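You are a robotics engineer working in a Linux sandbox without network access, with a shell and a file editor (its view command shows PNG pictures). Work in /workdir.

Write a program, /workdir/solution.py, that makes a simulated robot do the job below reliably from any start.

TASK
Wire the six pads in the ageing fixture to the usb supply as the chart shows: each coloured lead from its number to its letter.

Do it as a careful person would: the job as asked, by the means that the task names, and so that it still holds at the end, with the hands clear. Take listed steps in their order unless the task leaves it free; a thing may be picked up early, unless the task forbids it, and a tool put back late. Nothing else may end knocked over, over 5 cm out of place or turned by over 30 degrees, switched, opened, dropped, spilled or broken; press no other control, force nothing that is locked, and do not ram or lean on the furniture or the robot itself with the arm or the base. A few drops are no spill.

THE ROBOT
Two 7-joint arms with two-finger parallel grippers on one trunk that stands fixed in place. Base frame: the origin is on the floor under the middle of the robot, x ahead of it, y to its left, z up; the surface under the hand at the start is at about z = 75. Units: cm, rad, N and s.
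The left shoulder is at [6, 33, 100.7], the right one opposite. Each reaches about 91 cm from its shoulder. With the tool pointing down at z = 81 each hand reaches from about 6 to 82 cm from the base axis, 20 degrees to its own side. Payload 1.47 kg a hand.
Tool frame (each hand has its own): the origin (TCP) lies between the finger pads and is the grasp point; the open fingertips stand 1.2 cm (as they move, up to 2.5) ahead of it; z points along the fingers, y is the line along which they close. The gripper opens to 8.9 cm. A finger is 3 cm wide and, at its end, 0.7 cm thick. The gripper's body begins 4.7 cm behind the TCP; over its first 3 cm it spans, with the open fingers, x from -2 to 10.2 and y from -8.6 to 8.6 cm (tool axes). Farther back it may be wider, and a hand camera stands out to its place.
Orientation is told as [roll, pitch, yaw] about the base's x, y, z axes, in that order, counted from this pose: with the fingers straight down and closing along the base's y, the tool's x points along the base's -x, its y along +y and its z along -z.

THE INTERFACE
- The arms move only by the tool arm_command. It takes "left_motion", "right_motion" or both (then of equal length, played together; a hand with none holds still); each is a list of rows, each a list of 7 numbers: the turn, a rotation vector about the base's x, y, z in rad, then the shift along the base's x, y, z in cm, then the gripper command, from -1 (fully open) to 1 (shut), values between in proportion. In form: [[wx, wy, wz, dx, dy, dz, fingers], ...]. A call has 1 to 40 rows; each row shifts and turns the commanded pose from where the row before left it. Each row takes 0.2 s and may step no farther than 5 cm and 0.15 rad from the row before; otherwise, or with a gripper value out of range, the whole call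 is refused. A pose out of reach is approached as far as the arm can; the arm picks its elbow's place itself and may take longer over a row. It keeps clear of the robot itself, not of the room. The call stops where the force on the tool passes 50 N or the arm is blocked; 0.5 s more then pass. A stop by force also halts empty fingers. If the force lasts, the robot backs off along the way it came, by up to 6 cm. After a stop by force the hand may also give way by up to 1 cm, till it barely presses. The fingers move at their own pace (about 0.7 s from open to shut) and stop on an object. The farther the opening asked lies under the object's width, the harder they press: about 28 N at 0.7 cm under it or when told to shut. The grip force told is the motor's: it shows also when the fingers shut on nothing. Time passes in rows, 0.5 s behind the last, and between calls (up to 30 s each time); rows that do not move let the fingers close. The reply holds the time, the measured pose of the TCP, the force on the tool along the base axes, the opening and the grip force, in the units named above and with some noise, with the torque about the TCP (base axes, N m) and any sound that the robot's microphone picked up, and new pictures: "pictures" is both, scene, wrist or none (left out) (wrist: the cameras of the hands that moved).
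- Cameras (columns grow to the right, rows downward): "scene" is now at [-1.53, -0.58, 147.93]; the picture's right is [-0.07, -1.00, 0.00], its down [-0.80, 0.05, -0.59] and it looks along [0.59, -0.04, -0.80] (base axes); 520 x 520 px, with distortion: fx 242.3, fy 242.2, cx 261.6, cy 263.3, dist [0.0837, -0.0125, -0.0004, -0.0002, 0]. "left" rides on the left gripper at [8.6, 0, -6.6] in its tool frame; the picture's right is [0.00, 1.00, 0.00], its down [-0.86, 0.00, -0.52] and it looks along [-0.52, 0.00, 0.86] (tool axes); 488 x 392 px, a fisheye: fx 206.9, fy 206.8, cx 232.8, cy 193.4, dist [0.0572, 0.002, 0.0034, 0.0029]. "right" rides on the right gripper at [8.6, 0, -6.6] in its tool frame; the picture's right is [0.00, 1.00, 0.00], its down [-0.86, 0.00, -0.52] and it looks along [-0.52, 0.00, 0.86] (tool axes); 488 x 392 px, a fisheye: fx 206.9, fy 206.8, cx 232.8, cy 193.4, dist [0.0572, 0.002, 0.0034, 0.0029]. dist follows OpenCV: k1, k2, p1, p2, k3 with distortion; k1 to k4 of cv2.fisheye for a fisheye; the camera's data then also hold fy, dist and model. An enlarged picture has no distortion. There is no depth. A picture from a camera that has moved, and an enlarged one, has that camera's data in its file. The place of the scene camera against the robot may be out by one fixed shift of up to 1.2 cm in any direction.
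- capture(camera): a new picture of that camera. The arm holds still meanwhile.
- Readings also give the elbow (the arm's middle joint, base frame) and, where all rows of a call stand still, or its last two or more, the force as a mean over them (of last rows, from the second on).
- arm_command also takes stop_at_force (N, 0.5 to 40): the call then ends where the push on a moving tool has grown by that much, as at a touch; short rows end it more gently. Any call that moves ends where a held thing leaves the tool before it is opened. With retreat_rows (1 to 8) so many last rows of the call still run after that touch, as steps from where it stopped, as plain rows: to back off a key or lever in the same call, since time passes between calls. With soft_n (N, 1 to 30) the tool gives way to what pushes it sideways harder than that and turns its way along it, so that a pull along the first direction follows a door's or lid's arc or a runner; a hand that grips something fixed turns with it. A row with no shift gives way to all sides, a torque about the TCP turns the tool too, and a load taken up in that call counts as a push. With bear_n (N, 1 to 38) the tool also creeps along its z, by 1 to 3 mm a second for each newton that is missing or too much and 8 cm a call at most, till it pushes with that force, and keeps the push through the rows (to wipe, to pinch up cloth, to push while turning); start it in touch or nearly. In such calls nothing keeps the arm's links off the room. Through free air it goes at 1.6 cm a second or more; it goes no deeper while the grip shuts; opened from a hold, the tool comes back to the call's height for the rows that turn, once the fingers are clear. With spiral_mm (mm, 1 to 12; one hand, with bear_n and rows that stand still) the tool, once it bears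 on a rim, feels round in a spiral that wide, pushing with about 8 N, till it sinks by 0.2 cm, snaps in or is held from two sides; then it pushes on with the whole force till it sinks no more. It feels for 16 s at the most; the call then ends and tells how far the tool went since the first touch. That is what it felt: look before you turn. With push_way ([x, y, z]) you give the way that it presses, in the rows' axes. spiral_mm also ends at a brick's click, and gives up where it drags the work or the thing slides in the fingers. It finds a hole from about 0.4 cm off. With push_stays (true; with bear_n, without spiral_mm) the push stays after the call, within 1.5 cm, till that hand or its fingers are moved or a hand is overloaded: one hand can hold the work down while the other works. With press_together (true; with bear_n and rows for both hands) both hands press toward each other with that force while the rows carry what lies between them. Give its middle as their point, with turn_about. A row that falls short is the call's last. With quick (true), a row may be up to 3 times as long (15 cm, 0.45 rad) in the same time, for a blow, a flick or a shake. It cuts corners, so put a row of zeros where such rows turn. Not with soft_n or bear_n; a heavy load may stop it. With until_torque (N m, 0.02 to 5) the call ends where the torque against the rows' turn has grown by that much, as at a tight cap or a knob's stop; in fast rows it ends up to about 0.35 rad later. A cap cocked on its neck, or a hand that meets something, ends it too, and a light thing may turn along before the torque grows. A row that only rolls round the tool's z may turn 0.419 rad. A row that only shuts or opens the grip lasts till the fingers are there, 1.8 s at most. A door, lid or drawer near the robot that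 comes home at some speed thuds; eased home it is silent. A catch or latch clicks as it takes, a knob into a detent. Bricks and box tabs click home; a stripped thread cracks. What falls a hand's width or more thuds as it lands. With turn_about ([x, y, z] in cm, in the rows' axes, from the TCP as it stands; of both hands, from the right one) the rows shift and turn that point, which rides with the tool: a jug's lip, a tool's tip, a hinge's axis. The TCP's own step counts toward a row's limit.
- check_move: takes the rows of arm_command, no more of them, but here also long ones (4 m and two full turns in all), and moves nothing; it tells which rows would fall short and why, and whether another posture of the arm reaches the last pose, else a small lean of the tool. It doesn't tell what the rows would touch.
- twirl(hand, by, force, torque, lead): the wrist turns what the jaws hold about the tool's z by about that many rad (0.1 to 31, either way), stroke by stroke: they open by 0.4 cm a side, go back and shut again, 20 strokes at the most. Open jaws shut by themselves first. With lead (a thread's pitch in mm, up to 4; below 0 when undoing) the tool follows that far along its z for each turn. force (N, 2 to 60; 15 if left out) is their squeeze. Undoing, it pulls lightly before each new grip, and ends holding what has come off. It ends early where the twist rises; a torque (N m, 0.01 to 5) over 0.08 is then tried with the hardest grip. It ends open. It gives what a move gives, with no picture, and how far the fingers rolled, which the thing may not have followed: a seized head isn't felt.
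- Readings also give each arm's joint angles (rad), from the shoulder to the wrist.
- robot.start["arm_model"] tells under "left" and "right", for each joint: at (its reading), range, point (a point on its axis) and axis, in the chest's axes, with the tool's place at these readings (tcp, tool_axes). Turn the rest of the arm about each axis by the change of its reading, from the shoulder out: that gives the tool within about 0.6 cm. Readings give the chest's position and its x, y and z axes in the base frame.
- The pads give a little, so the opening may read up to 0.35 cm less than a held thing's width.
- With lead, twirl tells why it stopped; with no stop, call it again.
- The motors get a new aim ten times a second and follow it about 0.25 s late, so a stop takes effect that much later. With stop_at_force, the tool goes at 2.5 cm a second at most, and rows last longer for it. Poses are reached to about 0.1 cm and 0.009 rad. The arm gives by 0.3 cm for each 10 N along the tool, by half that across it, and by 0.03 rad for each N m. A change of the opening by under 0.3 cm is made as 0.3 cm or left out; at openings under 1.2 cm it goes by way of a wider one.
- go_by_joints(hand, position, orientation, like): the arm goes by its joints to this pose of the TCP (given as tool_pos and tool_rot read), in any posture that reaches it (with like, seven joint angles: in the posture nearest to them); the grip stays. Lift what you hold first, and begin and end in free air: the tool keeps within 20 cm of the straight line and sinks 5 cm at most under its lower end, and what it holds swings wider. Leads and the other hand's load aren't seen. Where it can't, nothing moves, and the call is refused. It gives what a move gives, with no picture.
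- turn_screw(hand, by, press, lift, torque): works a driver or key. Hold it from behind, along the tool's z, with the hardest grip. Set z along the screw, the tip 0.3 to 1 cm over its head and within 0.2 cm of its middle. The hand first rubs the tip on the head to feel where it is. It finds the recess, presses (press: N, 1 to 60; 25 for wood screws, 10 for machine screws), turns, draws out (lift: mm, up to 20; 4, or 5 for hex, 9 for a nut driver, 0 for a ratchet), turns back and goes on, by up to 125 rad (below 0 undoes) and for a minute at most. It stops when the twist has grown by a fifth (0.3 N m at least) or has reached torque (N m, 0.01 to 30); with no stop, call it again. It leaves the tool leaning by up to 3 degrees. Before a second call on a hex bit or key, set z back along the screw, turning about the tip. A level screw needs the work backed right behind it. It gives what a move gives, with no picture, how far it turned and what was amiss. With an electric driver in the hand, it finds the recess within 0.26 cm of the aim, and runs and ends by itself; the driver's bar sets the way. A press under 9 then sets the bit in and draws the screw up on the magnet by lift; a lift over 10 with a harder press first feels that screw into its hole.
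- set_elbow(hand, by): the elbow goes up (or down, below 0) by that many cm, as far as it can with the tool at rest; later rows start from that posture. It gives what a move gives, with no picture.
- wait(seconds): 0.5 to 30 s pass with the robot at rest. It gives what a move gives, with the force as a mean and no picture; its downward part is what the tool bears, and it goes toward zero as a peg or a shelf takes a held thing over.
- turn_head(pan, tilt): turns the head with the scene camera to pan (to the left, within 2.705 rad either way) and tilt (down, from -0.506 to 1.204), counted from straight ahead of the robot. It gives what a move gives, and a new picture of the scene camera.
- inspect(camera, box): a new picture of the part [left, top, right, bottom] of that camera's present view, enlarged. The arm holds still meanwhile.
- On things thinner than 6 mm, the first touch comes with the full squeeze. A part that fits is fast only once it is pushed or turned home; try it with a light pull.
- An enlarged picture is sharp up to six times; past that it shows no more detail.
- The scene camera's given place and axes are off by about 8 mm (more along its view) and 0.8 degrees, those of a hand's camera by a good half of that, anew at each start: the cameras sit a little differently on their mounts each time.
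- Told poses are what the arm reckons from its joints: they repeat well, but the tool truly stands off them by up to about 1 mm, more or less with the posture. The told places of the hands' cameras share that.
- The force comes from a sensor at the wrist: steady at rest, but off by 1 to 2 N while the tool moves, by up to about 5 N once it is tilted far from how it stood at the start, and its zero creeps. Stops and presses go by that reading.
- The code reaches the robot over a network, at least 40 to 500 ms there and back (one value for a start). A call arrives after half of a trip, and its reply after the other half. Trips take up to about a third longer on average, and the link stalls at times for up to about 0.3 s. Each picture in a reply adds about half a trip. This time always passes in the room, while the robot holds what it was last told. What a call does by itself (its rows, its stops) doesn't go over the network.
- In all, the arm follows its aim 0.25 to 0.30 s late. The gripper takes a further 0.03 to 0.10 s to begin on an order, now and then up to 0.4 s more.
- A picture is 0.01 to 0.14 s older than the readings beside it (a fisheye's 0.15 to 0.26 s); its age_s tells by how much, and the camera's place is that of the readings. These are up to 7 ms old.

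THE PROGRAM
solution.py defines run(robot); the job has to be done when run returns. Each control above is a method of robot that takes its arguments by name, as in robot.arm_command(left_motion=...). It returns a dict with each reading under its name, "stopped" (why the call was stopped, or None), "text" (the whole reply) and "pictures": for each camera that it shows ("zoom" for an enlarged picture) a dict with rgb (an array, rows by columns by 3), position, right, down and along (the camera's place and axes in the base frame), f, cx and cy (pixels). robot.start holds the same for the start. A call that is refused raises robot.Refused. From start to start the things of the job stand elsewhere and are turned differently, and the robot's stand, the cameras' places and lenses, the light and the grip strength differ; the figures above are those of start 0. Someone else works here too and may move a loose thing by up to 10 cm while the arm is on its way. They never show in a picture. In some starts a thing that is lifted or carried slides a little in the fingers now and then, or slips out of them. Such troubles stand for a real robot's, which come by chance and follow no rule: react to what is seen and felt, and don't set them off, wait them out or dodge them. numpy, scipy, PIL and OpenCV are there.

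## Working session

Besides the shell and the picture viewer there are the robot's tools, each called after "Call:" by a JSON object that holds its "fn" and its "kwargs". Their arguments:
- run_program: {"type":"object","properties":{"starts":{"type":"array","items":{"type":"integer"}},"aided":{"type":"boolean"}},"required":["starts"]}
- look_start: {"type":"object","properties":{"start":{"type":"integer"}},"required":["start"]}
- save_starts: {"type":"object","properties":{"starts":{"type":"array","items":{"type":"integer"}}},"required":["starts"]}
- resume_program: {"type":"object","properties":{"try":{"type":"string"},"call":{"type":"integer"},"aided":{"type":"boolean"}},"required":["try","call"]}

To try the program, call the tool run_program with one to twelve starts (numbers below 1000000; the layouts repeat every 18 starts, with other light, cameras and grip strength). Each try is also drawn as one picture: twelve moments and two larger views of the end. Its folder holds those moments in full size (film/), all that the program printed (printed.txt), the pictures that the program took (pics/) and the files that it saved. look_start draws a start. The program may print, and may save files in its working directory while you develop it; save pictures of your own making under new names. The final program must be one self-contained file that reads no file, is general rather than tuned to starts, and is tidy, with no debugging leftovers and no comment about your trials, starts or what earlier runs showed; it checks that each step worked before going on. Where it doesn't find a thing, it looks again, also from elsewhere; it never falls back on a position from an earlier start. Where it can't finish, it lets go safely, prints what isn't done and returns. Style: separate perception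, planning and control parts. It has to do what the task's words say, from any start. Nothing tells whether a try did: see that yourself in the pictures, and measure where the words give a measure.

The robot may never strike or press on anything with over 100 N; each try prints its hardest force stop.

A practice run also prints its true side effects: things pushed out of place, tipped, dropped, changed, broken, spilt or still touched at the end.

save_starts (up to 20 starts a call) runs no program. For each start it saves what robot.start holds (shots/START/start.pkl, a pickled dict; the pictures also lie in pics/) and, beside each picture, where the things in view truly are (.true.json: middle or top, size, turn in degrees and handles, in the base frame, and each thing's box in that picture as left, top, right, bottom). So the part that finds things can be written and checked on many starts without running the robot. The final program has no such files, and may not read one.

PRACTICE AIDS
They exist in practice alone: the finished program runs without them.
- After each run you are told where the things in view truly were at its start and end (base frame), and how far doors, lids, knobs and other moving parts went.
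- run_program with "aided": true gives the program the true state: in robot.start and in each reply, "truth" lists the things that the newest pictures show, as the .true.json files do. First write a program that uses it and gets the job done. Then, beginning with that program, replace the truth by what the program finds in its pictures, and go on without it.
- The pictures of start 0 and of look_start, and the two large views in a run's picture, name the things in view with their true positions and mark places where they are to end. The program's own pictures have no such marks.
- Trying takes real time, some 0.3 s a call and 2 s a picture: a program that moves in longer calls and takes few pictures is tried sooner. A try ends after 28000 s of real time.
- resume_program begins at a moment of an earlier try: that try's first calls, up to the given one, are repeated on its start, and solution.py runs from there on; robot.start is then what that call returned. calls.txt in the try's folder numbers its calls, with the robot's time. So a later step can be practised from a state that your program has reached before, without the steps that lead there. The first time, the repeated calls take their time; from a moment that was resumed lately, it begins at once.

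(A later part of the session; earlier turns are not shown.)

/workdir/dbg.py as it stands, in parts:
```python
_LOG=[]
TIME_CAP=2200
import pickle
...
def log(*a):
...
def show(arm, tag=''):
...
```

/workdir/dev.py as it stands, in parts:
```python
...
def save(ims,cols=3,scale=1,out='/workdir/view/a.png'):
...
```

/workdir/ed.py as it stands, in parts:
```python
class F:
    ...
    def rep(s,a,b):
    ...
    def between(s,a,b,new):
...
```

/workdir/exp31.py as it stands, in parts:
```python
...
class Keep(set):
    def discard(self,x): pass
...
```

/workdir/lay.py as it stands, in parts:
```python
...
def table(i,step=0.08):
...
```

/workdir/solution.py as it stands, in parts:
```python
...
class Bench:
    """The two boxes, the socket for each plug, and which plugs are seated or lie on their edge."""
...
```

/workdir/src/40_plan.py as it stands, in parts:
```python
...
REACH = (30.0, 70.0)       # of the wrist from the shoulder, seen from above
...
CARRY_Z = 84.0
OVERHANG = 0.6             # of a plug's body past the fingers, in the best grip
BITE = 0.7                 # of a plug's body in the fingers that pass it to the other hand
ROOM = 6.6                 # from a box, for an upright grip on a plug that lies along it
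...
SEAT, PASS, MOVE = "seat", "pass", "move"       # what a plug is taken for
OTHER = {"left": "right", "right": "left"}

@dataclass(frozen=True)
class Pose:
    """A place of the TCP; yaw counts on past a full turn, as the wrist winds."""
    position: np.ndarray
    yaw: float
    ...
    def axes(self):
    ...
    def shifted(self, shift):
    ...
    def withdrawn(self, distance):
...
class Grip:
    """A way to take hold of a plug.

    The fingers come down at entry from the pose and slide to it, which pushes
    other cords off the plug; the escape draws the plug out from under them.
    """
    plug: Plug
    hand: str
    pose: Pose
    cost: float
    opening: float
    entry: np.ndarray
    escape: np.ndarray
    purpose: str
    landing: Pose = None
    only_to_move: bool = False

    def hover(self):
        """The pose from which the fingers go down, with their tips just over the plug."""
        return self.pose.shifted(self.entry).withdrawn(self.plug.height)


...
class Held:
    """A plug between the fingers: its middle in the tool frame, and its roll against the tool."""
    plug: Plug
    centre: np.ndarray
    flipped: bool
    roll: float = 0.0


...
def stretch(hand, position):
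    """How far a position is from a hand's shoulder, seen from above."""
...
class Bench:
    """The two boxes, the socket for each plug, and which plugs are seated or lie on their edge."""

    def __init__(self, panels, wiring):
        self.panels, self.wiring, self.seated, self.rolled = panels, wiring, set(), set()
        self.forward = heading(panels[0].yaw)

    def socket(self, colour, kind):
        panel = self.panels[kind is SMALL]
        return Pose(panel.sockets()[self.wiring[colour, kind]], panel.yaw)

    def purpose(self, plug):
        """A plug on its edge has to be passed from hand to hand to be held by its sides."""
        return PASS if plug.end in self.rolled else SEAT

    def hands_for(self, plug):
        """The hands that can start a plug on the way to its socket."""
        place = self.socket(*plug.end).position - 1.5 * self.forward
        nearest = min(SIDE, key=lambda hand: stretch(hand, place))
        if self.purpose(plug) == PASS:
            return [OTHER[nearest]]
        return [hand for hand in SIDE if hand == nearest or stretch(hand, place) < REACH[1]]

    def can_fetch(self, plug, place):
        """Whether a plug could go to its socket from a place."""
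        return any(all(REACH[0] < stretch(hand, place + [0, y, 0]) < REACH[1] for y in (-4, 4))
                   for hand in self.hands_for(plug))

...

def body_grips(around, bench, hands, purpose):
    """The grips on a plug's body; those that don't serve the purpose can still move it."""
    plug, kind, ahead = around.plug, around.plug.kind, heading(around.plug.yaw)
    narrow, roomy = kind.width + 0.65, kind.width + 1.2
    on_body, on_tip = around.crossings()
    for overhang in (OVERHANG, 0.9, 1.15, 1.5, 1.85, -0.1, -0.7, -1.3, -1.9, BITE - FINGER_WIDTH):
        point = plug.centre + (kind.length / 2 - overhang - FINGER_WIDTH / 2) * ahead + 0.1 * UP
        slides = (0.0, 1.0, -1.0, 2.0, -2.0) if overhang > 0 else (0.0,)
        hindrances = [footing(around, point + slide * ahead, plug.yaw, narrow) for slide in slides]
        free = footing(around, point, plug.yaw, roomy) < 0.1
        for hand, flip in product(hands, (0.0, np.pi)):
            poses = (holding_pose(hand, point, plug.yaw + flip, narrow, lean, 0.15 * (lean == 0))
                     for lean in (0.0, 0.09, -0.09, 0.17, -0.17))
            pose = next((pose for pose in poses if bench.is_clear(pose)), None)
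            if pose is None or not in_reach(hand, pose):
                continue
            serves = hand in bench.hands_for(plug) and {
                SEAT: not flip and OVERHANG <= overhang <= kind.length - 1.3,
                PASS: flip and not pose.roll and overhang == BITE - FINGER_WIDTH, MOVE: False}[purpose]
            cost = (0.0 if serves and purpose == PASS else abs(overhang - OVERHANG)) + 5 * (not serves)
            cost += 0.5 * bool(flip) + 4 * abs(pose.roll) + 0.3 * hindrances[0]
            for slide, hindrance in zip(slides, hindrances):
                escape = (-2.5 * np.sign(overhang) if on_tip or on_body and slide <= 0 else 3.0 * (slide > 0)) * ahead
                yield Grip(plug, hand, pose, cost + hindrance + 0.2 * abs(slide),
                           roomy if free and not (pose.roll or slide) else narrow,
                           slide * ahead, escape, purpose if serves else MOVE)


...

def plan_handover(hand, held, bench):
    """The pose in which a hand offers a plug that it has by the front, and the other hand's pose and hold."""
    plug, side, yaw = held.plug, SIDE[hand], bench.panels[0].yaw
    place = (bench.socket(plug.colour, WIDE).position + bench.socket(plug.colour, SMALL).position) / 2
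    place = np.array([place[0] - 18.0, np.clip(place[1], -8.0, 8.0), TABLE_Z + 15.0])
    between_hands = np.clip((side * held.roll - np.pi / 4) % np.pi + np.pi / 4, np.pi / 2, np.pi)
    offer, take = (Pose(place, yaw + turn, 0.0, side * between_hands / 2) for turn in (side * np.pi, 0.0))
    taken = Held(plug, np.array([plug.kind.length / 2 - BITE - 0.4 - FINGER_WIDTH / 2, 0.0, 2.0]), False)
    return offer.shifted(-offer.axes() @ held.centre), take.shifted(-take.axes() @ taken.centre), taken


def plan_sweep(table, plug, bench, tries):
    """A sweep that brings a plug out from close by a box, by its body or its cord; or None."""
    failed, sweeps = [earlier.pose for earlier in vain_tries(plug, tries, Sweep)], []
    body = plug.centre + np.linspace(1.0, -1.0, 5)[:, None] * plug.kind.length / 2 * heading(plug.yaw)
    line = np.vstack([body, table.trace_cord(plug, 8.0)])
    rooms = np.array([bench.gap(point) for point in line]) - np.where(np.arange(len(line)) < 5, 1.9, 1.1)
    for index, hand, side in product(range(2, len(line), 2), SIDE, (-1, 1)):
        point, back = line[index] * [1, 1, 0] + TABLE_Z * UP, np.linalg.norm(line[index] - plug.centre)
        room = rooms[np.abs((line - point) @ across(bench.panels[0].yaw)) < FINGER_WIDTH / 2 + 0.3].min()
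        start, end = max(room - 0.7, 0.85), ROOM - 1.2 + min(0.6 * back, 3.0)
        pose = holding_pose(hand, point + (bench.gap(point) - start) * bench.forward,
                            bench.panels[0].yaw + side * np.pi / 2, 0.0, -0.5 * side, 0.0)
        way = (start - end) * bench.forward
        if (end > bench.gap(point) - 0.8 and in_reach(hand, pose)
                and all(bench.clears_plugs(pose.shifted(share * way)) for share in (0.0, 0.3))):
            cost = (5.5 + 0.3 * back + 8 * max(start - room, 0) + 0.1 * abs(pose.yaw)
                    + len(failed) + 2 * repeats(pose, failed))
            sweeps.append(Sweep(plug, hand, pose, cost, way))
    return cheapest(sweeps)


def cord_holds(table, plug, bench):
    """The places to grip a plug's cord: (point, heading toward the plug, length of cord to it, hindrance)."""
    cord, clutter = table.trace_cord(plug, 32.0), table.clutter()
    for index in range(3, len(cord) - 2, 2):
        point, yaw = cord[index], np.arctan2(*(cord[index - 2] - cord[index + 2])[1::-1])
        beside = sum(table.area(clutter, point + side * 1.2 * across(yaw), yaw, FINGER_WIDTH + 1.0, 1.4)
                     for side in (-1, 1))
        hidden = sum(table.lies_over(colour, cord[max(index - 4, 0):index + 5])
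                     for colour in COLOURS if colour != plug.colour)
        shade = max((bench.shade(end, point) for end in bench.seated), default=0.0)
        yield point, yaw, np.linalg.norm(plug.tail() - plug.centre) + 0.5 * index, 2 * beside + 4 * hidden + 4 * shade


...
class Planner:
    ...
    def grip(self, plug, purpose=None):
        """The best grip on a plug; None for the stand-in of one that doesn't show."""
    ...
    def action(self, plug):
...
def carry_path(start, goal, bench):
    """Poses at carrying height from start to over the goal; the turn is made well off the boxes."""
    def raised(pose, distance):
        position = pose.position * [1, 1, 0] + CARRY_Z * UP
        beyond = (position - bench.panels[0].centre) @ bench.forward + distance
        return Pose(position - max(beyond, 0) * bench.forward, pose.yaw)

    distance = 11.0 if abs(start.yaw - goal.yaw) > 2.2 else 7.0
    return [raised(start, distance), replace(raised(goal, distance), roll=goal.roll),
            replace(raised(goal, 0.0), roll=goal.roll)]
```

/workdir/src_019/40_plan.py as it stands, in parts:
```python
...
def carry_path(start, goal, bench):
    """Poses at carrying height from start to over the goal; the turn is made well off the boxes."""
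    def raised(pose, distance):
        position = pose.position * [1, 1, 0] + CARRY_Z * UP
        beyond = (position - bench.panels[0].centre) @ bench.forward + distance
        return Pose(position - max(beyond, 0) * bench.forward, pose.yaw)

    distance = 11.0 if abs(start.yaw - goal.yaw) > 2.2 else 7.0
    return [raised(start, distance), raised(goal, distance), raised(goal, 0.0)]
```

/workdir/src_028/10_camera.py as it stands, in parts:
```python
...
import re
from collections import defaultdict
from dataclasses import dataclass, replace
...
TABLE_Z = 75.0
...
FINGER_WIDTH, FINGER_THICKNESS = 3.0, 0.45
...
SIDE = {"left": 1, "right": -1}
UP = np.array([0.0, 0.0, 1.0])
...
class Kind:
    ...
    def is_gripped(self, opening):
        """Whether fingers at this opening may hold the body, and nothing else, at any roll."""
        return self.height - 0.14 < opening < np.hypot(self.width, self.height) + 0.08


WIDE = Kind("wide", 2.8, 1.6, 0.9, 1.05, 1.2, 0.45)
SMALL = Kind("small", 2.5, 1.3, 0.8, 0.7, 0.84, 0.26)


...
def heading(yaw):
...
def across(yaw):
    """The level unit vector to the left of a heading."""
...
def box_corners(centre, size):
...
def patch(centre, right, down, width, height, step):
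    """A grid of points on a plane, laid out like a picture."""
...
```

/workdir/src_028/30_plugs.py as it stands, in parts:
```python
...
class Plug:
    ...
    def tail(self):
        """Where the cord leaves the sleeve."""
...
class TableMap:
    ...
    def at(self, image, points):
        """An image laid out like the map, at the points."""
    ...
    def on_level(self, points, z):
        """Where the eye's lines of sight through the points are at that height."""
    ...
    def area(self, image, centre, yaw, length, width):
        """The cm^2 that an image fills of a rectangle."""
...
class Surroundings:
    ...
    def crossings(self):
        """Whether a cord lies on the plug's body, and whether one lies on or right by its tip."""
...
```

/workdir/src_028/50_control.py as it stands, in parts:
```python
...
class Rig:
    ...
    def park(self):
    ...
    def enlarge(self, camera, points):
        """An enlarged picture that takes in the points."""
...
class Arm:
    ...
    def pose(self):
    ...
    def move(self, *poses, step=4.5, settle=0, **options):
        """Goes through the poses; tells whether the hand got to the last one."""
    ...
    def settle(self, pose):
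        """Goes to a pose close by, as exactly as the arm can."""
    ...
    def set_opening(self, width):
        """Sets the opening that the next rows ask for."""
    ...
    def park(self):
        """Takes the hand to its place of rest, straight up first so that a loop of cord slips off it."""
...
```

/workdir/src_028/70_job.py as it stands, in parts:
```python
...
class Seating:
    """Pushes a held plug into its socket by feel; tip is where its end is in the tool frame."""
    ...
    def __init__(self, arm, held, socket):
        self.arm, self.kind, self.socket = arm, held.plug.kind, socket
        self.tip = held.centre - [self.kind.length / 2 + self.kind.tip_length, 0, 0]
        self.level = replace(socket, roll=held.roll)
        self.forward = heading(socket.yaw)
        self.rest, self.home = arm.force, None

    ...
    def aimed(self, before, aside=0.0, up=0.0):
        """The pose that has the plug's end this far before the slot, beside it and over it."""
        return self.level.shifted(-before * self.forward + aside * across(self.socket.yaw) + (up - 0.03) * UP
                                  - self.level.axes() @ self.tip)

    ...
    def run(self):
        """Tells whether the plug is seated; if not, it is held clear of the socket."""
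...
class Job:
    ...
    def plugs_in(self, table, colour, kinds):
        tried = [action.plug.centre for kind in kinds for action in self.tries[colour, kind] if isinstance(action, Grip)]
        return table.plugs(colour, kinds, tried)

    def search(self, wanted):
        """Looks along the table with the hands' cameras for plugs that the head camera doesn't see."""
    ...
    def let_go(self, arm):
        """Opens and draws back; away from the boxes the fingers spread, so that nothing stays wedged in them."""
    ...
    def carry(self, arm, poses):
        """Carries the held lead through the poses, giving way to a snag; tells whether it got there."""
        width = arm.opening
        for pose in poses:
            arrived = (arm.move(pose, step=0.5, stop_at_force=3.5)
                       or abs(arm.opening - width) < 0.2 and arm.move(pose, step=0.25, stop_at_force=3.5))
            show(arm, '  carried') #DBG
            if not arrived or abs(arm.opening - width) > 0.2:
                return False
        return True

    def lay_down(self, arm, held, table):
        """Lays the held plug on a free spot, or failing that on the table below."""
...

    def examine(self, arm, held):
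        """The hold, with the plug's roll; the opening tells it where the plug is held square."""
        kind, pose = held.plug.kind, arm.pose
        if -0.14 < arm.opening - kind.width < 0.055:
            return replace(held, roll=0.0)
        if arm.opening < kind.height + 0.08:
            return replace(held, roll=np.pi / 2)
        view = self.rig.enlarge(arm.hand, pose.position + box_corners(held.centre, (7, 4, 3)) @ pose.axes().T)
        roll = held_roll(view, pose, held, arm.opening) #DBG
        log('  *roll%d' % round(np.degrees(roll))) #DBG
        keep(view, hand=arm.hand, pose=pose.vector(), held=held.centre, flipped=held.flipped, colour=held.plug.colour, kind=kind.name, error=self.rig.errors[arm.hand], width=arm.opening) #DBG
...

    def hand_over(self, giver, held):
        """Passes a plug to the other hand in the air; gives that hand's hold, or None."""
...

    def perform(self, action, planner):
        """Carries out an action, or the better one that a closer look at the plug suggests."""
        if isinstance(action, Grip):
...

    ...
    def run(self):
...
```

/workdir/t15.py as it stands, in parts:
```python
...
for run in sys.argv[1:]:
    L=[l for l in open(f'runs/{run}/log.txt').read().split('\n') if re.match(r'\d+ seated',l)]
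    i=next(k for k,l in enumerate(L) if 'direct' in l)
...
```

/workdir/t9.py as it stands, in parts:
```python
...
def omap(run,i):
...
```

```bash
cd /workdir && for r in runs/024_start* runs/028_start*; do python3 sm.py ${r#runs/} | grep -E "PASS|roll" | grep -vE "roll-?[0-9] t" | sed "s/^/${r#runs/0} /; s/_start/:/" | sed -E 's/ (L\[[^]]*\]|off[-0-9.]*|esc[0-9.]*|[0-9]+\+[0-9]+|y-?[0-9]+|\*search.*)//g' | cut -c1-140; done | grep -v "^28:50"
```

```text
24:19 9 485 wred 52,6 l in2 => g1.79 h1.84 *roll22 t0.76 laid(49 -11 0.37)
24:19 10 577 wred 49,-11 s0.88E r PASS => dn0.18 g0.92 PASSED1.63 t0.54 p S19 
24:21 0 42 wwhite 52,7 r MOVE lean0.09  => g1.68 *roll4 laid(47 1 0.25)
24:21 14 767 sblack 35,10 s0.94E l PASS  => g0.79 PASSED1.32 t-0.08 p S19 
24:23 0 55 wwhite 51,3 r MOVE lean0.09  => g1.68 *roll4 laid(46 -1 0.21)
24:23 13 894 sorange 47,-29 r => g1.45 h1.47 *roll-16 t-0.16 p JAM t0.09 p JAM laid(41 -23 0.25)
24:23 14 1021 sorange 39,-23 l PASS  => g1.32
24:25 11 700 wwhite 36,26 s1.08 l in1  => g1.72 *roll52 laid(34 23 0.16)
24:25 12 744 wwhite 35,23 r PASS  => g1.64
24:26 23 1153 swhite 50,-11 r in1 => ld0.38 en0.16 dn0.15 g1.52 h1.52 *roll42 laid(41 -11 0.43)
24:26 24 1211 swhite 41,-11 l PASS  => g1.52 !![] stopped in row 1 (left hand): t h0.0
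24:26 25 1241 swhite 41,-11 l PASS  => g1.31
24:26 30 1444 sblack 34,13 s0.94E l PASS  => g0.81 PASSED1.31 t-0.08 p S19 
24:31 14 756 swhite 65,-25 s1.06 r  => g1.51 h1.51 *roll24 t0.20 p JAM t0.10 p JAM laid(49 -16 0.43)
24:31 15 878 swhite 50,-17 l PASS => dn0.14 g1.32
24:34 4 300 wblue 58,3 l in1  => g1.8 h1.8 *roll16 t0.28 p JAM t0.04 p JAM laid(44 -4 0.48)
24:34 5 444 wblue 45,-3 r MOVE  => g1.72 *roll8 laid(52 -1 0.39)
24:35 13 718 sblack 46,21 l PASS => ld0.30 entry !!['pop'] None OUT black wide
24:35 30 1573 sblack 41,38 l PASS  => g1.27
28:37 11 612 wred 51,-11 s0.88E r PASS => dn0.14 g0.93 PASSED1.65 t0.45 p S19 
28:38 19 1028 sblack 46,16 l PASS  => g0.82 PASSED1.29 t-0.02 p S19 
28:52 17 952 sblack 49,5 l PASS  => g1.32
28:53 15 762 sblack 41,25 l PASS  => g0.8 PASSED3.64 laid(42 -6 0.31)
28:53 20 956 sblack 37,4 l PASS  => g1.52 h1.52 *roll-32 PASSED1.32 t-0.07 p S19 [0.00 0.20]
```

```bash
cd /workdir
python3 - <<'EOF'
from ed import F
import os
os.remove('src/35_held.py')
F('src/10_camera.py').rep('''        return self.height - 0.14 < opening < np.hypot(self.width, self.height) + 0.08
''','''        return self.height - 0.14 < opening < np.hypot(self.width, self.height) + 0.08

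    def is_square(self, opening):
        """Whether fingers at this opening lie flat on the body's narrow sides."""
        return -0.14 < opening - self.width < 0.1
''')
p=F('src/40_plan.py')
p.rep('''BITE = 0.7                 # of a plug's body in the fingers that pass it to the other hand''','''BITE = 0.7                 # of a plug's body in the front hand's fingers, in a handover''')
p.rep('''    only_to_move: bool = False
''','''    only_to_move: bool = False
    felt: bool = False
''')
p.between('''    """A plug between the fingers: its middle''','''

@dataclass
class Sweep''','''    """A plug between the fingers: its middle in the tool frame, and whether it points toward the camera's side."""
    plug: Plug
    centre: np.ndarray
    flipped: bool
''')
p.rep('''"""The two boxes, the socket for each plug, and which plugs are seated or lie on their edge."""''','''"""The two boxes, the socket for each plug, and which plugs are seated, lie rolled over or have jammed."""''')
p.rep('''        self.panels, self.wiring, self.seated, self.rolled = panels, wiring, set(), set()
''','''        self.panels, self.wiring = panels, wiring
        self.seated, self.rolled, self.jams = set(), set(), Counter()
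''')
p.between('''    def purpose(self, plug):''','''    def can_fetch''','''    def purpose(self, plug):
        """A plug that lies rolled over, or keeps jamming, is squared by passing it from hand to hand."""
        return PASS if plug.end in self.rolled or self.jams[plug.end] > 1 else SEAT

    def hands_for(self, plug):
        """The hands that can start a plug on the way to its socket, the one nearer to that first."""
        place = self.socket(*plug.end).position - 1.5 * self.forward
        hands = sorted(SIDE, key=lambda hand: stretch(hand, place))
        return hands if self.purpose(plug) == PASS or stretch(hands[1], place) < REACH[1] else hands[:1]

''')
p.between('''def body_grips(''','''    for overhang in (OVERHANG''','''def serves(purpose, plug, bench, hand, flipped, lean, overhang):
    """Whether a grip does for a purpose; for a handover it has to leave the other hand its part of the body."""
    hands, most = bench.hands_for(plug), plug.kind.length - 1.3
    if purpose == SEAT:
        return hand in hands and not flipped and OVERHANG <= overhang <= most
    return purpose == PASS and not lean and (hand != hands[0] and overhang == BITE - FINGER_WIDTH if flipped
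                                             else hand == hands[0] and BITE + 0.4 <= overhang <= most)


def body_grips(around, bench, hands, purpose):
    """The grips on a plug's body; those that don't serve the purpose can still move it."""
    plug, kind, ahead = around.plug, around.plug.kind, heading(around.plug.yaw)
    narrow, roomy = kind.width + 0.65, kind.width + 1.2
    on_body, on_tip = around.crossings()
''')
p.between('''            serves = hand in bench''','''            for slide, hindrance in zip''','''            use = purpose if serves(purpose, plug, bench, hand, flip, pose.roll, overhang) else MOVE
            cost = float(bool(flip) != plug.on_edge) if use == PASS else abs(overhang - OVERHANG) + 0.5 * bool(flip)
            cost += 5 * (use == MOVE) + 4 * abs(pose.roll) + 0.3 * hindrances[0]
''')
p.rep('''                           roomy if free and not (pose.roll or slide) else narrow,
                           slide * ahead, escape, purpose if serves else MOVE)''','''                           roomy if free and not (pose.roll or slide) else narrow, slide * ahead, escape, use)''')
p.between('''def plan_handover(''','''def plan_sweep(''','''def plan_handover(hand, held, square, bench):
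    """The pose in which a hand offers a plug, and the other hand's pose and hold.

    One hand has the front of the body and the other its back.  They face each
    other if the plug is held square, and otherwise stand at right angles.
    """
    plug, yaw = held.plug, bench.panels[0].yaw
    side = SIDE[hand if held.flipped else OTHER[hand]]
    place = (bench.socket(plug.colour, WIDE).position + bench.socket(plug.colour, SMALL).position) / 2
    place = np.array([place[0] - 18.0, np.clip(place[1], -8.0, 8.0), TABLE_Z + 15.0])
    taken = Held(plug, np.array([-held.centre[0] - FINGER_WIDTH - 0.4, 0.0, 2.0]), not held.flipped)
    offer, take = (Pose(place, yaw + side * np.pi * hold.flipped, 0.0, side * np.pi / (2 if square else 4))
                   for hold in (held, taken))
    return offer.shifted(-offer.axes() @ held.centre), take.shifted(-take.axes() @ taken.centre), taken


''')
p.rep('''    return [raised(start, distance), replace(raised(goal, distance), roll=goal.roll),
            replace(raised(goal, 0.0), roll=goal.roll)]''','''    return [raised(start, distance), raised(goal, distance), raised(goal, 0.0)]''')
F('src/10_camera.py').rep('import defaultdict','import Counter, defaultdict')
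j=F('src/70_job.py')
j.rep('''        self.level = replace(socket, roll=held.roll)
''','')
j.rep('''        return self.level.shifted(-before * self.forward + aside * across(self.socket.yaw) + (up - 0.03) * UP
                                  - self.level.axes() @ self.tip)''','''        return self.socket.shifted(-before * self.forward + aside * across(self.socket.yaw) + (up - 0.03) * UP
                                   - self.socket.axes() @ self.tip)''')
j.rep('''        tried = [action.plug.centre for kind in kinds for action in self.tries[colour, kind] if isinstance(action, Grip)]
''','''        tried = [action.plug.centre for kind in kinds for action in self.tries[colour, kind]
                 if isinstance(action, Grip) and not action.felt]
''')
j.between('''    def examine(''','''    def perform(''','''    def hand_over(self, giver, held, square):
        """Passes a plug to the other hand in the air; gives that hand's hold, or None."""
        taker = self.rig.arms[OTHER[giver.hand]]
        offer, take, taken = plan_handover(giver.hand, held, square, self.bench)
        upright = replace(offer, roll=0.0)
        way = carry_path(giver.pose, upright, self.bench)[:2] if giver.pose.position[2] < CARRY_Z + 1.0 else []
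        if not self.carry(giver, way + [upright, offer]):
            return None
        giver.settle(offer)
        taker.set_opening(3.6)
        if taker.move(take.withdrawn(15.0), take.withdrawn(5.0)) and taker.move(take, step=0.3, stop_at_force=3.0):
            taker.settle(take)
            taker.grip(0.0)
        show(taker, '  *passed') #DBG
        self.rig.enlarge(taker.hand, take.position + box_corners(taken.centre, (8, 5, 4)) @ take.axes().T) #DBG
        passed = held.plug.kind.is_gripped(taker.opening)
        leaving, staying = (giver, taker) if passed else (taker, giver)
        leaving.grip(3.0)
        leaving.move(leaving.pose.withdrawn(12.0), step=1.5)
        leaving.park()
        self.carry(staying, [replace(staying.pose, roll=0.0)])
        return taken if passed else None

    def square_up(self, arm, held):
        """Passes a plug to and fro till the hand at its back has it square; gives the hand, its hold and success."""
        kind, doubted = held.plug.kind, self.bench.jams[held.plug.end] > 1
        for turn in range(4):
            square = kind.is_square(arm.opening) and not (doubted and turn == 0)
            if square and not held.flipped:
                return arm, held, True
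            taken = turn < 3 and self.hand_over(arm, held, square)
            if not taken:
                break
            arm, held = self.rig.arms[OTHER[arm.hand]], taken
        return arm, held, False

    def seat(self, arm, held):
        """Carries the held plug to its socket and pushes it home; tells whether it is seated."""
        plug, bench = held.plug, self.bench
        seating = Seating(arm, held, bench.socket(*plug.end))
        if not self.carry(arm, carry_path(arm.pose, seating.aimed(1.2), bench)):
            return False
        if not seating.run():
            bench.jams[plug.end] += 1
            return False
        bench.seated.add(plug.end)
        self.seatings[plug.end] = seating
        panel = bench.panels[plug.kind is SMALL]
        panel.centre = panel.centre + 0.6 * seating.place()[1] * across(panel.yaw)
        return True

    def lift(self, arm, grip):
        """Lifts a gripped plug; gives the hold, and whether that is sure enough to go on with."""
        plug, taken = grip.plug, arm.pose
        freed = taken.withdrawn(0.3).shifted(grip.escape + 0.15 * np.linalg.norm(grip.escape) * UP)
        lifted = self.carry(arm, [freed, freed.withdrawn(CARRY_Z - freed.position[2])])
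        held = Held(plug, (plug.centre - taken.position) @ taken.axes() * [1, 0, 1],
                    np.cos(taken.yaw - plug.yaw) < 0)
        if plug.kind.is_square(arm.opening):
            self.bench.rolled.discard(plug.end)
        elif lifted:
            self.bench.rolled.add(plug.end)
            held.centre[2] -= (plug.kind.width - plug.kind.height) / 2
        log('  *lifted %.2f' % arm.opening) if not plug.kind.is_square(arm.opening) else 0 #DBG
        return held, lifted and taken.position[2] < grip.pose.position[2] + 0.45

    def deliver(self, arm, grip, table):
        """Takes a gripped plug to its socket, or else to where that will be easier."""
        held, sure = self.lift(arm, grip)
        if sure and grip.purpose == PASS:
            arm, held, sure = self.square_up(arm, held)
        ready = sure and grip.purpose != MOVE and held.plug.kind.is_square(arm.opening)
        if not (ready and self.seat(arm, held)) and arm.opening > 0.5:
            self.lay_down(arm, held, table)
        return arm

    def handle(self, arm, grip, table):
        """Takes hold of a plug and does with it what the grip is for."""
        plug, width = grip.plug, self.take(arm, grip)
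        grip.felt = plug.kind.is_gripped(width)
        if grip.felt and grip.purpose == SEAT and width < plug.kind.width - 0.14:
            self.bench.rolled.add(plug.end)
        elif grip.felt:
            arm = self.deliver(arm, grip, table)
        self.let_go(arm)

''')
j.rep('''            arrived = (arm.move(pose, step=0.5, stop_at_force=3.5)
                       or abs(arm.opening - width) < 0.2 and arm.move(pose, step=0.25, stop_at_force=3.5))
''','''            arrived = (arm.move(pose, step=0.5, stop_at_force=3.5)
                       or log('  *retry') #DBG
                       or abs(arm.opening - width) < 0.2 and arm.move(pose, step=0.25, stop_at_force=3.5))
''')
EOF
for r in runs/024_start* runs/028_start*; do grep -A14 "plan.*lean-\?0.\(09\|17\)" $r/log.txt | grep -E "^  (grip|carried)" | head -3 | sed 's/.* w //' | cut -d' ' -f1 | tr '\n' ' '; echo -n "| "; done; echo; ./build.sh dbg.py && python3 t13.py 028_start50:2 028_start52:2 028_start44:2 028_start49:0
```

```text
| 1.68 1.68 1.68 | 1.68 1.68 1.68 | 1.36 1.36 1.36 | | 1.36 1.36 1.36 | 1.37 1.37 1.37 | | 1.36 1.36 1.36 | | 1.36 1.36 1.36 | 1.36 1.36 1.36 | 1.36 1.36 1.36 | 1.35 1.35 1.35 | 1.33 1.33 1.33 | 1.33 1.33 1.33 | 1.36 1.36 0.0 | 1.37 1.37 1.37 | 1.66 1.66 1.66 | 1.36 1.36 1.36 | 0.0 0.24 0.24 | | 1.36 1.36 1.36 | 1.36 1.36 1.36 | 
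start50:2 0.5s small blue (58.7 -26.4) 62deg s1.24 | r direct off-0.9 in0 yaw-298 lean-0.17 esc0.0 cost1.2 entry
start52:2 0.6s small white (64.0 -3.3) -84deg s1.19 | r MOVE off-0.9 in0 yaw-84 lean0.17 esc0.0 cost5.8 entry
start44:2 0.5s small white (53.5 19.4) -82deg s1.38 | l MOVE off-0.8 in0 yaw278 lean0.17 esc0.0 cost6.2 entry
start49:0 0.5s small white (64.2 -11.8) -67deg s1.27 | r MOVE off-1.2 in0 yaw-67 lean0.17 esc0.0 cost6.1 entry
```

```bash
cd /workdir && cat > stress.py <<'EOF'
TIME_CAP=1100
_init=Bench.__init__
def _stress(self,panels,wiring):
    _init(self,panels,wiring)
    for end in wiring: self.jams[end]=2
Bench.__init__=_stress
EOF
cat src/*.py dbg.py stress.py > solution.py && python3 -m py_compile solution.py
```

```text
(no output)
```

Call:
{"fn": "run_program", "kwargs": {"starts": [2,9,11,12,15]}}

```text
start 2: the program ran to its end; ended at 1180 s after 562 calls; force stops 0; side effects: none; picture: runs/029_start2/film.png
truly, at the start (base frame, cm): red test lead middle [52.7, 21.9, 75.4]; wide red plug middle [45.5, 7.9, 75.4], turned 160.0 degrees; small red plug middle [49.6, 7.1, 75.4], turned 160.0 degrees; yellow test lead middle [41.6, -23.8, 75.2]; wide yellow plug middle [39.0, -8.5, 75.4], turned 2.0 degrees; small yellow plug middle [43.2, -8.4, 75.4], turned 2.0 degrees; blue test lead middle [56.3, -26.4, 75.2]; wide blue plug middle [56.2, -10.6, 75.4], turned -23.0 degrees; small blue plug middle [60.1, -12.2, 75.4], turned -23.0 degrees; white test lead middle [56.2, 18.2, 75.2]; wide white plug middle [55.7, 3.1, 75.4], turned 178.0 degrees; small white plug middle [59.9, 2.9, 75.4], turned -173.0 degrees; black test lead middle [40.8, 23.5, 75.2]; wide black plug middle [35.6, 8.9, 75.4], turned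 168.0 degrees; small black plug middle [39.7, 8.1, 75.4], turned 168.0 degrees; orange test lead middle [50.8, -32.4, 75.2]
truly, at the end (base frame, cm): red test lead middle [56.6, 7.3, 75.7]; wide red plug middle [62.1, 16.8, 79.3], turned -90.0 degrees; small red plug middle [43.5, 2.0, 75.4], turned 62.0 degrees; yellow test lead middle [41.1, -23.8, 75.2]; wide yellow plug middle [39.0, -8.5, 75.4], turned 2.0 degrees; small yellow plug middle [43.2, -8.4, 75.4], turned 1.0 degrees; blue test lead middle [56.8, -11.1, 76.2]; wide blue plug middle [62.1, 7.8, 79.2], turned -90.0 degrees; small blue plug middle [62.1, -29.7, 79.2], turned -90.0 degrees; white test lead middle [57.6, -8.8, 76.5]; wide white plug middle [62.1, 3.3, 79.2], turned -90.0 degrees; small white plug middle [62.1, -25.2, 79.2], turned -90.0 degrees; black test lead middle [40.8, 23.5, 75.2]; wide black plug middle [35.6, 8.9, 75.4], turned 168.0 degrees; small black plug middle [39.7, 8.1, 75.4], turned 168.0 degrees; orange test lead middle [51.8, -19.6, 77.1]
Not done (too many tries were needed). Not plugged in: the yellow lead's wide plug, the black lead's wide plug, the red lead's small plug, the yellow lead's small plug, the black lead's small plug
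seated 7 actions 12 probes 7 pops 0

start 9: the program ran to its end; ended at 1175 s after 558 calls; force stops 0; side effects: none; picture: runs/029_start9/film.png
truly, at the start (base frame, cm): red test lead middle [41.9, 28.4, 75.2]; wide red plug middle [37.8, 13.5, 75.4], turned 172.0 degrees; small red plug middle [41.9, 12.9, 75.4], turned 172.0 degrees; yellow test lead middle [23.3, -21.3, 75.0]; wide yellow plug middle [27.1, -6.4, 75.4], turned -22.0 degrees; small yellow plug middle [31.0, -7.9, 75.4], turned -22.0 degrees; blue test lead middle [49.4, -30.9, 75.2]; wide blue plug middle [44.4, -16.3, 75.4], turned 11.0 degrees; small blue plug middle [48.6, -15.5, 75.4], turned 11.0 degrees; white test lead middle [47.7, 24.9, 75.2]; wide white plug middle [45.6, 9.6, 75.4], turned 180.0 degrees; small white plug middle [49.8, 9.5, 75.4], turned 180.0 degrees; black test lead middle [28.7, 26.3, 75.2]; wide black plug middle [25.6, 11.1, 75.4], turned 176.0 degrees; small black plug middle [29.8, 10.8, 75.4], turned 176.0 degrees; orange test lead middle [34.4, -34.1, 75.2]
truly, at the end (base frame, cm): red test lead middle [45.7, 5.7, 76.3]; wide red plug middle [52.1, 21.8, 79.3], turned -90.0 degrees; small red plug middle [52.1, -15.7, 79.3], turned 90.0 degrees; yellow test lead middle [40.1, -11.6, 75.8]; wide yellow plug middle [25.2, -5.5, 75.4], turned 24.0 degrees; small yellow plug middle [52.1, -11.2, 79.2], turned -90.0 degrees; blue test lead middle [44.0, -5.0, 76.8]; wide blue plug middle [52.0, 12.6, 79.3], turned -86.0 degrees; small blue plug middle [52.1, -24.7, 79.2], turned -90.0 degrees; white test lead middle [47.3, -2.0, 76.4]; wide white plug middle [52.0, 8.3, 79.2], turned -89.0 degrees; small white plug middle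 [52.1, -20.3, 79.2], turned -90.0 degrees; black test lead middle [28.6, 26.3, 75.2]; wide black plug middle [25.6, 11.1, 75.4], turned 176.0 degrees; small black plug middle [29.8, 10.8, 75.4], turned 177.0 degrees; orange test lead middle [34.4, -34.1, 75.2]
Not done (too many tries were needed). Not plugged in: the yellow lead's wide plug, the black lead's wide plug, the orange lead's wide plug, the black lead's small plug, the orange lead's small plug
seated 7 actions 13 probes 7 pops 0

start 11: the program ran to its end; ended at 1154 s after 566 calls; force stops 0; side effects: none; picture: runs/029_start11/film.png
truly, at the start (base frame, cm): red test lead middle [37.2, 25.6, 75.2]; wide red plug middle [41.3, 10.8, 75.4], turned -157.0 degrees; small red plug middle [45.2, 12.4, 75.4], turned -157.0 degrees; yellow test lead middle [33.6, -13.9, 75.2]; wide yellow plug middle [30.2, 1.2, 75.4], turned 6.0 degrees; small yellow plug middle [34.4, 1.5, 75.4], turned 5.0 degrees; blue test lead middle [52.1, -17.0, 75.2]; wide blue plug middle [48.9, -2.7, 75.4], turned 20.0 degrees; small blue plug middle [52.8, -1.2, 75.4], turned 20.0 degrees; white test lead middle [49.1, 21.4, 75.2]; wide white plug middle [49.5, 5.9, 75.4], turned -171.0 degrees; small white plug middle [53.6, 6.5, 75.4], turned -171.0 degrees; black test lead middle [25.2, 25.1, 71.9]; wide black plug middle [31.2, 11.9, 75.5], turned -146.0 degrees; small black plug middle [34.5, 14.4, 75.5], turned -144.0 degrees; orange test lead middle [36.4, -21.7, 75.3]
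truly, at the end (base frame, cm): red test lead middle [49.9, 9.0, 76.6]; wide red plug middle [57.1, 26.8, 79.2], turned -90.0 degrees; small red plug middle [57.1, -10.7, 79.2], turned -91.0 degrees; yellow test lead middle [33.6, -13.9, 75.2]; wide yellow plug middle [30.2, 1.2, 75.4], turned 6.0 degrees; small yellow plug middle [34.4, 1.5, 75.4], turned 5.0 degrees; blue test lead middle [52.3, -1.8, 77.6]; wide blue plug middle [57.1, 17.8, 79.2], turned 90.0 degrees; small blue plug middle [57.1, -19.7, 79.2], turned 90.0 degrees; white test lead middle [46.9, -0.3, 76.8]; wide white plug middle [57.1, 13.3, 79.2], turned 91.0 degrees; small white plug middle [57.1, -15.2, 79.2], turned -93.0 degrees; black test lead middle [25.2, 25.1, 71.9]; wide black plug middle [31.2, 11.9, 75.5], turned -146.0 degrees; small black plug middle [34.4, 14.4, 75.5], turned -141.0 degrees; orange test lead middle [49.6, -16.0, 75.7]
Not done (too many tries were needed). Not plugged in: the yellow lead's wide plug, the black lead's wide plug, the orange lead's wide plug, the yellow lead's small plug, the black lead's small plug
seated 7 actions 11 probes 7 pops 0

start 12: the program ran to its end; ended at 1223 s after 584 calls; force stops 0; side effects: none; picture: runs/029_start12/film.png
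truly, at the start (base frame, cm): red test lead middle [38.4, 17.5, 75.2]; wide red plug middle [39.7, 2.1, 75.4], turned -168.0 degrees; small red plug middle [43.8, 3.0, 75.4], turned -168.0 degrees; yellow test lead middle [26.3, -14.4, 75.2]; wide yellow plug middle [28.0, 1.0, 75.4], turned -14.0 degrees; small yellow plug middle [32.1, 0.0, 75.4], turned -14.0 degrees; blue test lead middle [47.6, -21.6, 75.2]; wide blue plug middle [44.9, -7.6, 75.4], turned 24.0 degrees; small blue plug middle [48.8, -5.9, 75.4], turned 24.0 degrees; white test lead middle [47.8, 29.8, 75.2]; wide white plug middle [46.0, 15.8, 75.4], turned 158.0 degrees; small white plug middle [49.9, 14.2, 75.4], turned 158.0 degrees; black test lead middle [28.5, 39.6, 75.2]; wide black plug middle [29.0, 24.1, 75.4], turned -170.0 degrees; small black plug middle [33.1, 24.8, 75.4], turned -170.0 degrees; orange test lead middle [37.5, -21.8, 75.2]
truly, at the end (base frame, cm): red test lead middle [45.0, 16.0, 77.1]; wide red plug middle [52.1, 31.8, 79.2], turned -90.0 degrees; small red plug middle [52.1, -5.8, 79.2], turned -90.0 degrees; yellow test lead middle [26.3, -14.4, 75.2]; wide yellow plug middle [28.0, 1.0, 75.4], turned -14.0 degrees; small yellow plug middle [32.1, 0.0, 75.4], turned -14.0 degrees; blue test lead middle [44.9, 26.7, 78.5]; wide blue plug middle [52.1, 22.8, 79.2], turned -91.0 degrees; small blue plug middle [44.0, 12.3, 76.1], turned -167.0 degrees; white test lead middle [45.4, 9.0, 76.8]; wide white plug middle [52.1, 18.3, 79.2], turned 90.0 degrees; small white plug middle [52.1, -10.3, 79.2], turned -91.0 degrees; black test lead middle [28.5, 39.6, 75.2]; wide black plug middle [29.0, 24.1, 75.4], turned -170.0 degrees; small black plug middle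 [33.1, 24.8, 75.4], turned -171.0 degrees; orange test lead middle [37.5, -21.7, 75.2]
Not done (too many tries were needed). Not plugged in: the yellow lead's wide plug, the black lead's wide plug, the orange lead's wide plug, the yellow lead's small plug, the black lead's small plug, the orange lead's small plug
seated 6 actions 15 probes 8 pops 1

start 15: the program ran to its end; ended at 1145 s after 517 calls; force stops 0; side effects: none; picture: runs/029_start15/film.png
truly, at the start (base frame, cm): red test lead middle [50.3, 8.5, 75.3]; wide red plug middle [43.5, -5.1, 75.4], turned 161.0 degrees; small red plug middle [47.4, -6.5, 75.4], turned 161.0 degrees; yellow test lead middle [41.0, -22.9, 75.2]; wide yellow plug middle [34.9, -8.6, 75.4], turned 16.0 degrees; small yellow plug middle [39.0, -7.6, 75.4], turned 16.0 degrees; blue test lead middle [54.1, -33.0, 75.2]; wide blue plug middle [50.9, -17.9, 75.4], turned 4.0 degrees; small blue plug middle [55.1, -17.6, 75.4], turned 4.0 degrees; white test lead middle [44.5, 22.2, 75.2]; wide white plug middle [49.5, 7.5, 75.4], turned -153.0 degrees; small white plug middle [53.3, 9.4, 75.4], turned -153.0 degrees; black test lead middle [31.5, 26.6, 75.2]; wide black plug middle [31.1, 11.1, 75.4], turned -174.0 degrees; small black plug middle [35.3, 11.5, 75.4], turned -174.0 degrees; orange test lead middle [39.6, -34.1, 75.3]
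truly, at the end (base frame, cm): red test lead middle [50.2, 4.7, 76.2]; wide red plug middle [57.1, 21.8, 79.2], turned -90.0 degrees; small red plug middle [57.1, -15.8, 79.2], turned -90.0 degrees; yellow test lead middle [41.0, -22.9, 75.2]; wide yellow plug middle [34.9, -8.6, 75.4], turned 16.0 degrees; small yellow plug middle [39.0, -7.6, 75.4], turned 16.0 degrees; blue test lead middle [48.2, -6.1, 76.9]; wide blue plug middle [57.1, 12.7, 79.2], turned 91.0 degrees; small blue plug middle [57.1, -24.8, 79.2], turned 89.0 degrees; white test lead middle [42.9, 12.5, 76.3]; wide white plug middle [57.1, 8.2, 79.2], turned -88.0 degrees; small white plug middle [46.4, 6.5, 76.3], turned 35.0 degrees; black test lead middle [27.0, 25.1, 74.1]; wide black plug middle [31.1, 11.1, 75.4], turned -172.0 degrees; small black plug middle [34.9, 11.8, 75.4], turned -150.0 degrees; orange test lead middle [39.6, -34.1, 75.3]
Not done (too many tries were needed). Not plugged in: the yellow lead's wide plug, the black lead's wide plug, the orange lead's wide plug, the yellow lead's small plug, the white lead's small plug, the black lead's small plug, the orange lead's small plug
seated 5 actions 11 probes 6 pops 1
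```

```bash
cd /workdir; for s in 2 9 11 12 15; do echo == $s; python3 sm.py 029_start$s | sed -E 's/ (L\[[^]]*\]|esc[0-9.]*|[0-9]+\+[0-9]+|y-?[0-9]+|\*search.*)//g; s/PASSED/P/g; s/\*lifted /^/' | cut -c1-170 | grep -vE "MOVE.*laid|swept"; done
```

```text
== 2
4 194 swhite 55,2 r PASS off-1.4  => g1.28 P0.81 P1.28 t0.07 p S17 
5 321 wwhite 47,-8 l PASS off-1.2 => g1.65 P0.87 P1.65 t0.21 p S19 
6 455 sblue 56,-11 r PASS off-1.4 in1 => g1.33 P0.81 P1.33 t0.07 p S19 
7 598 wblue 51,-8 l PASS off-1.3  => g1.65 P0.93 P1.65 t0.33 p S19 
8 723 sorange 53,-17 l PASS off2.0  => g1.33 P0.81 P1.33 P1.28 t-0.24 p S19 
9 889 worange 48,-12 r PASS off-1.3  => g1.65 P0.87 P1.65 t0.36 p S19 
10 1008 wred 45,7 l PULL at(47,14) by(2,6) => g0.32
11 1033 wred 47,13 l PASS off-1.2 => g1.65 P0.93 P1.65 t0.34 p S20 
== 9
4 193 swhite 45,9 r PASS off-1.4  => g1.28 P0.8 P1.28 t0.29 p S19 
5 322 wwhite 40,2 l PASS off-1.2  => g1.63 P0.9 P1.63 t0.32 p S17 
6 450 sblue 45,-15 r PASS off-1.4 in2 => g1.31 P0.8 P1.31 t0.03 p S19 [0.02 0.18]
7 590 wblue 38,-11 l PASS off-1.2  => g1.63 P0.9 P1.63 t0.27 p S19 [-0.00 0.13]
8 723 wred 37,13 l PASS off-1.2  => g1.63 P0.93 P1.63 t0.41 p S19 [0.03 0.15]
11 922 sred 41,-0 r PASS off-1.4  => g1.31 P0.83 P1.28 t0.15 p S19 
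12 1036 syellow 31,-7 r PASS off-1.4  => g1.28 P0.8 P1.31 t0.10 p S19 
== 11
2 116 swhite 50,6 r PASS off-1.4  => g1.32 P0.8 P1.27 t0.14 p S17 
3 244 wwhite 44,1 l PASS off-1.3  => g1.64 P0.92 P1.64 t0.22 p S19 [-0.02 0.29]
4 381 sblue 52,-1 l PASS off2.0  => g1.32 P0.8 P1.32 *retry P1.32 t-0.01 p S19 
5 536 wblue 48,-0 l PULL at(46,-11) by(-1,-12) => g0.28
6 571 wblue 48,-9 r PASS off2.2 => g1.64 P0.92 P1.64 P1.64 *retry t-0.01 p S19 
7 730 sred 45,12 r PASS off-1.4  => 
8 749 sred 45,12 r PASS off-1.4 in-1  => g1.27 P0.8 P1.27 t0.15 p S19 
9 882 wred 39,6 l PASS off-1.2 => g1.64 P0.88 P1.64 t0.23 p S19 
10 1016 sorange 42,-7 r PASS off-1.4  => g1.27 P0.8 P1.27 t-0.03 p S19 
== 12
4 205 swhite 45,14 r PASS off-1.4  => g1.31 P0.81 P1.29 t0.07 p S19 
5 349 wwhite 45,7 r PASS off2.2  => g1.63 P0.92 P1.63 P1.63 t-0.04 p S20 
6 522 sblue 45,-6 r PASS off-1.4 in1 => g1.29 P0.81 P1.31 t0.19 p S19 
7 670 wblue 40,-7 r PULL at(43,-17) by(3,-16) => dn0.19 g0.0
8 695 wblue 40,-6 r PULL at(42,-17) by(2,-6) => dn0.28 g0.0
9 718 wblue 40,-6 r PULL at(41,-16) by(3,-11) => dn0.28 g0.0
10 741 wblue 40,-6 r PULL at(41,-16) by(2,-12) => dn0.29 g0.0
11 762 wblue 40,-6 r PULL at(43,-17) by(4,-16) => g0.28
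12 795 wblue 45,-21 l PASS off-1.3  => g1.63 P0.92 P1.63 t0.23 p S19 
13 935 sred 44,3 r PASS off-1.4 in-2 => ld0.17 g1.31 P0.81 P1.29 t0.16 p S19 
14 1063 wred 41,1 l PASS off-1.2 => dn0.15 g1.63 !!['pop'] None P0.92 P1.63 t0.20 p*3 S19 [-0.03 -0.13]
== 15
3 184 sblue 51,-17 l PASS off2.1  => g1.29 P0.81 P1.32 P1.32 t-0.03 p S19 
4 353 wblue 44,-11 l PASS off-1.2  => g1.65 P0.93 P1.65 t0.34 p S19 
5 484 sred 47,-6 r PASS off-1.4  => g1.32 P0.81 P1.32 t0.04 p S19 
6 620 wred 43,-5 l PASS off-1.2 in-1  => dn0.11 g1.65 P0.93 P1.65 t0.14 p S19 
7 763 swhite 51,8 s1.03 r PULL at(47,22) by(-10,6) => g0.27
8 801 wwhite 40,6 l PASS off-1.2  => g1.65 P0.93 P1.65 t0.12 p S17 
9 942 swhite 46,18 l PASS off2.0  => g1.29 *retry SNAG[2.6, 1.3, -0.5] *retry !!['pop'] None laid(46 4 0.54) OUT red wide
10 996 wred 50,17 l PASS off-1.3  => g1.77 h1.71 ^1.71 P0.96 P1.65 t0.15 p S19 
```

```bash
cd /workdir && cat > t16.py <<'EOF'
# pull footprints: t16.py RUN:idx ..
from t11 import *
ims=[]
for a in sys.argv[1:]:
    run,i=a.split(':'); m,ps=omap(run,int(i))
    L=open(f'runs/{run}/log.txt').read().split('\n'); k=[n for n,l in enumerate(L) if re.match(r'\d+ seated',l)][int(i)]
    l=next(l for l in L[k:] if l.startswith('  down')); v=eval(re.search(r'\[.*?\]',l).group(0))
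    c=np.array([v[0],v[1],75.18]); P=patch(c,np.array([0,-1.,0]),np.array([-1.,0,0]),12,12,0.05)
    Q=m.on_level(P,m.points[0,0,2]); im=np.ascontiguousarray(np.uint8(np.clip(np.dstack([m.at(m.rgb[...,j],Q) for j in range(3)])*255,0,255)))
    for s in (-1,1):
        pts=np.array([c+a_*1.5*heading(v[5])+s*b_*across(v[5]) for a_,b_ in ((-1,.88),(1,.88),(1,1.33),(-1,1.33))])
        cv2.polylines(im,[np.int32(np.column_stack([120-(pts[:,1]-c[1])/0.05,120-(pts[:,0]-c[0])/0.05]))],True,(255,0,255))
    cv2.putText(im,a[4:]+' '+l.split()[1],(2,12),0,0.42,(255,255,0),1); ims.append(im)
save(ims,5,1)
EOF
python3 t16.py 029_start12:7 029_start12:8 029_start12:9 029_start12:10 029_start12:11 028_start52:19 028_start52:20 028_start52:21 028_start52:22 028_start52:25
```

```text
(no output)
```

View /workdir/view/a.png

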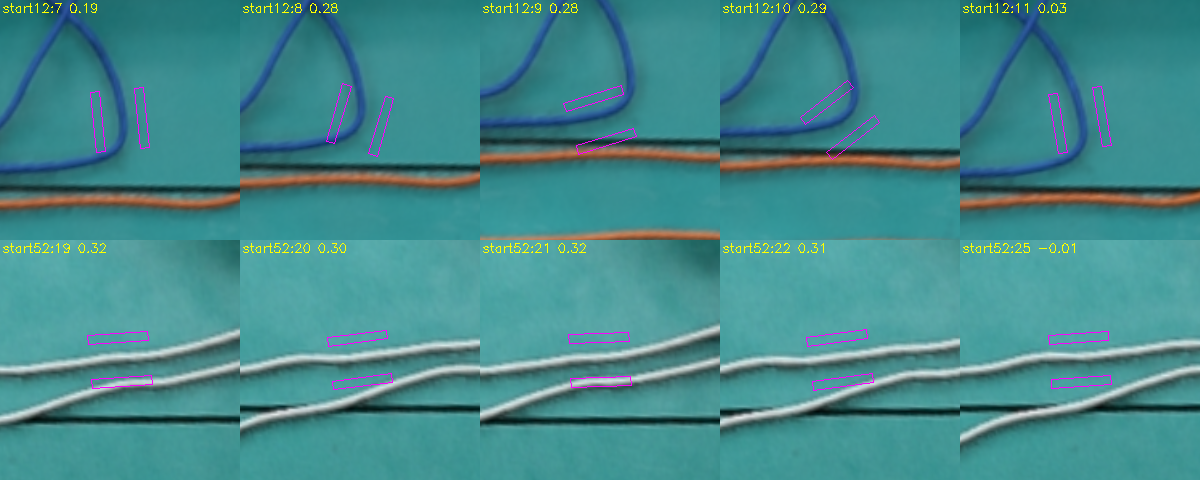

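```bash
cd /workdir && python3 - <<'EOF'
from ed import F
p=F('src/40_plan.py')
p.rep('''        beside = sum(table.area(clutter, point + side * 1.2 * across(yaw), yaw, FINGER_WIDTH + 1.0, 1.4)
                     for side in (-1, 1))
''','''        beside, trodden = (sum(table.area(clutter, point + side * 1.15 * across(yaw), yaw, *size) for side in (-1, 1))
                           for size in ((FINGER_WIDTH + 1.0, 1.4), (FINGER_WIDTH + 0.4, 0.9)))
''')
p.rep('''        yield point, yaw, np.linalg.norm(plug.tail() - plug.centre) + 0.5 * index, 2 * beside + 4 * hidden + 4 * shade
''','''        hindrance = 1.5 * beside + 3 * min(trodden / 0.15, 1) + 4 * hidden + 4 * shade
        yield point, yaw, np.linalg.norm(plug.tail() - plug.centre) + 0.5 * index, hindrance
''')
F('src/70_job.py').rep('''        self.rig.enlarge(taker.hand, take.position + box_corners(taken.centre, (8, 5, 4)) @ take.axes().T) #DBG
''','')
F('dbg.py').rep('TIME_CAP=2200','TIME_CAP=2600')
EOF
./build.sh dbg.py; python3 t13.py 029_start12:7 028_start52:19 028_start52:11 028_start50:21 028_start37:7 028_start42:8; cp -r src src_030
```

```text
start12:7 0.5s wide blue (40.5 -7.3) 95deg s1.52 | r PULL at(43,-17) by(3,-16) cost9.6
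start52:19 0.6s wide white (59.8 11.2) 90deg s1.48 | l direct off-1.2 in-2 yaw90 lean0.00 esc2.5 cost8.7 entry
start52:11 0.4s wide white (59.9 -3.6) -113deg s1.73 | r MOVE off2.2 in0 yaw-113 lean0.00 esc2.5 cost8.9 entry
start50:21 0.3s small blue (56.0 -30.6) -14deg s0.00 | r PULL at(41,-15) by(4,16) cost8.6
start37:7 0.8s small white (55.1 -6.3) -70deg s1.49 | r PULL at(57,7) by(-8,5) cost7.3
start42:8 0.6s small blue (50.7 1.6) 110deg s0.78 | r PULL at(48,-13) by(-2,-12) cost7.3
```

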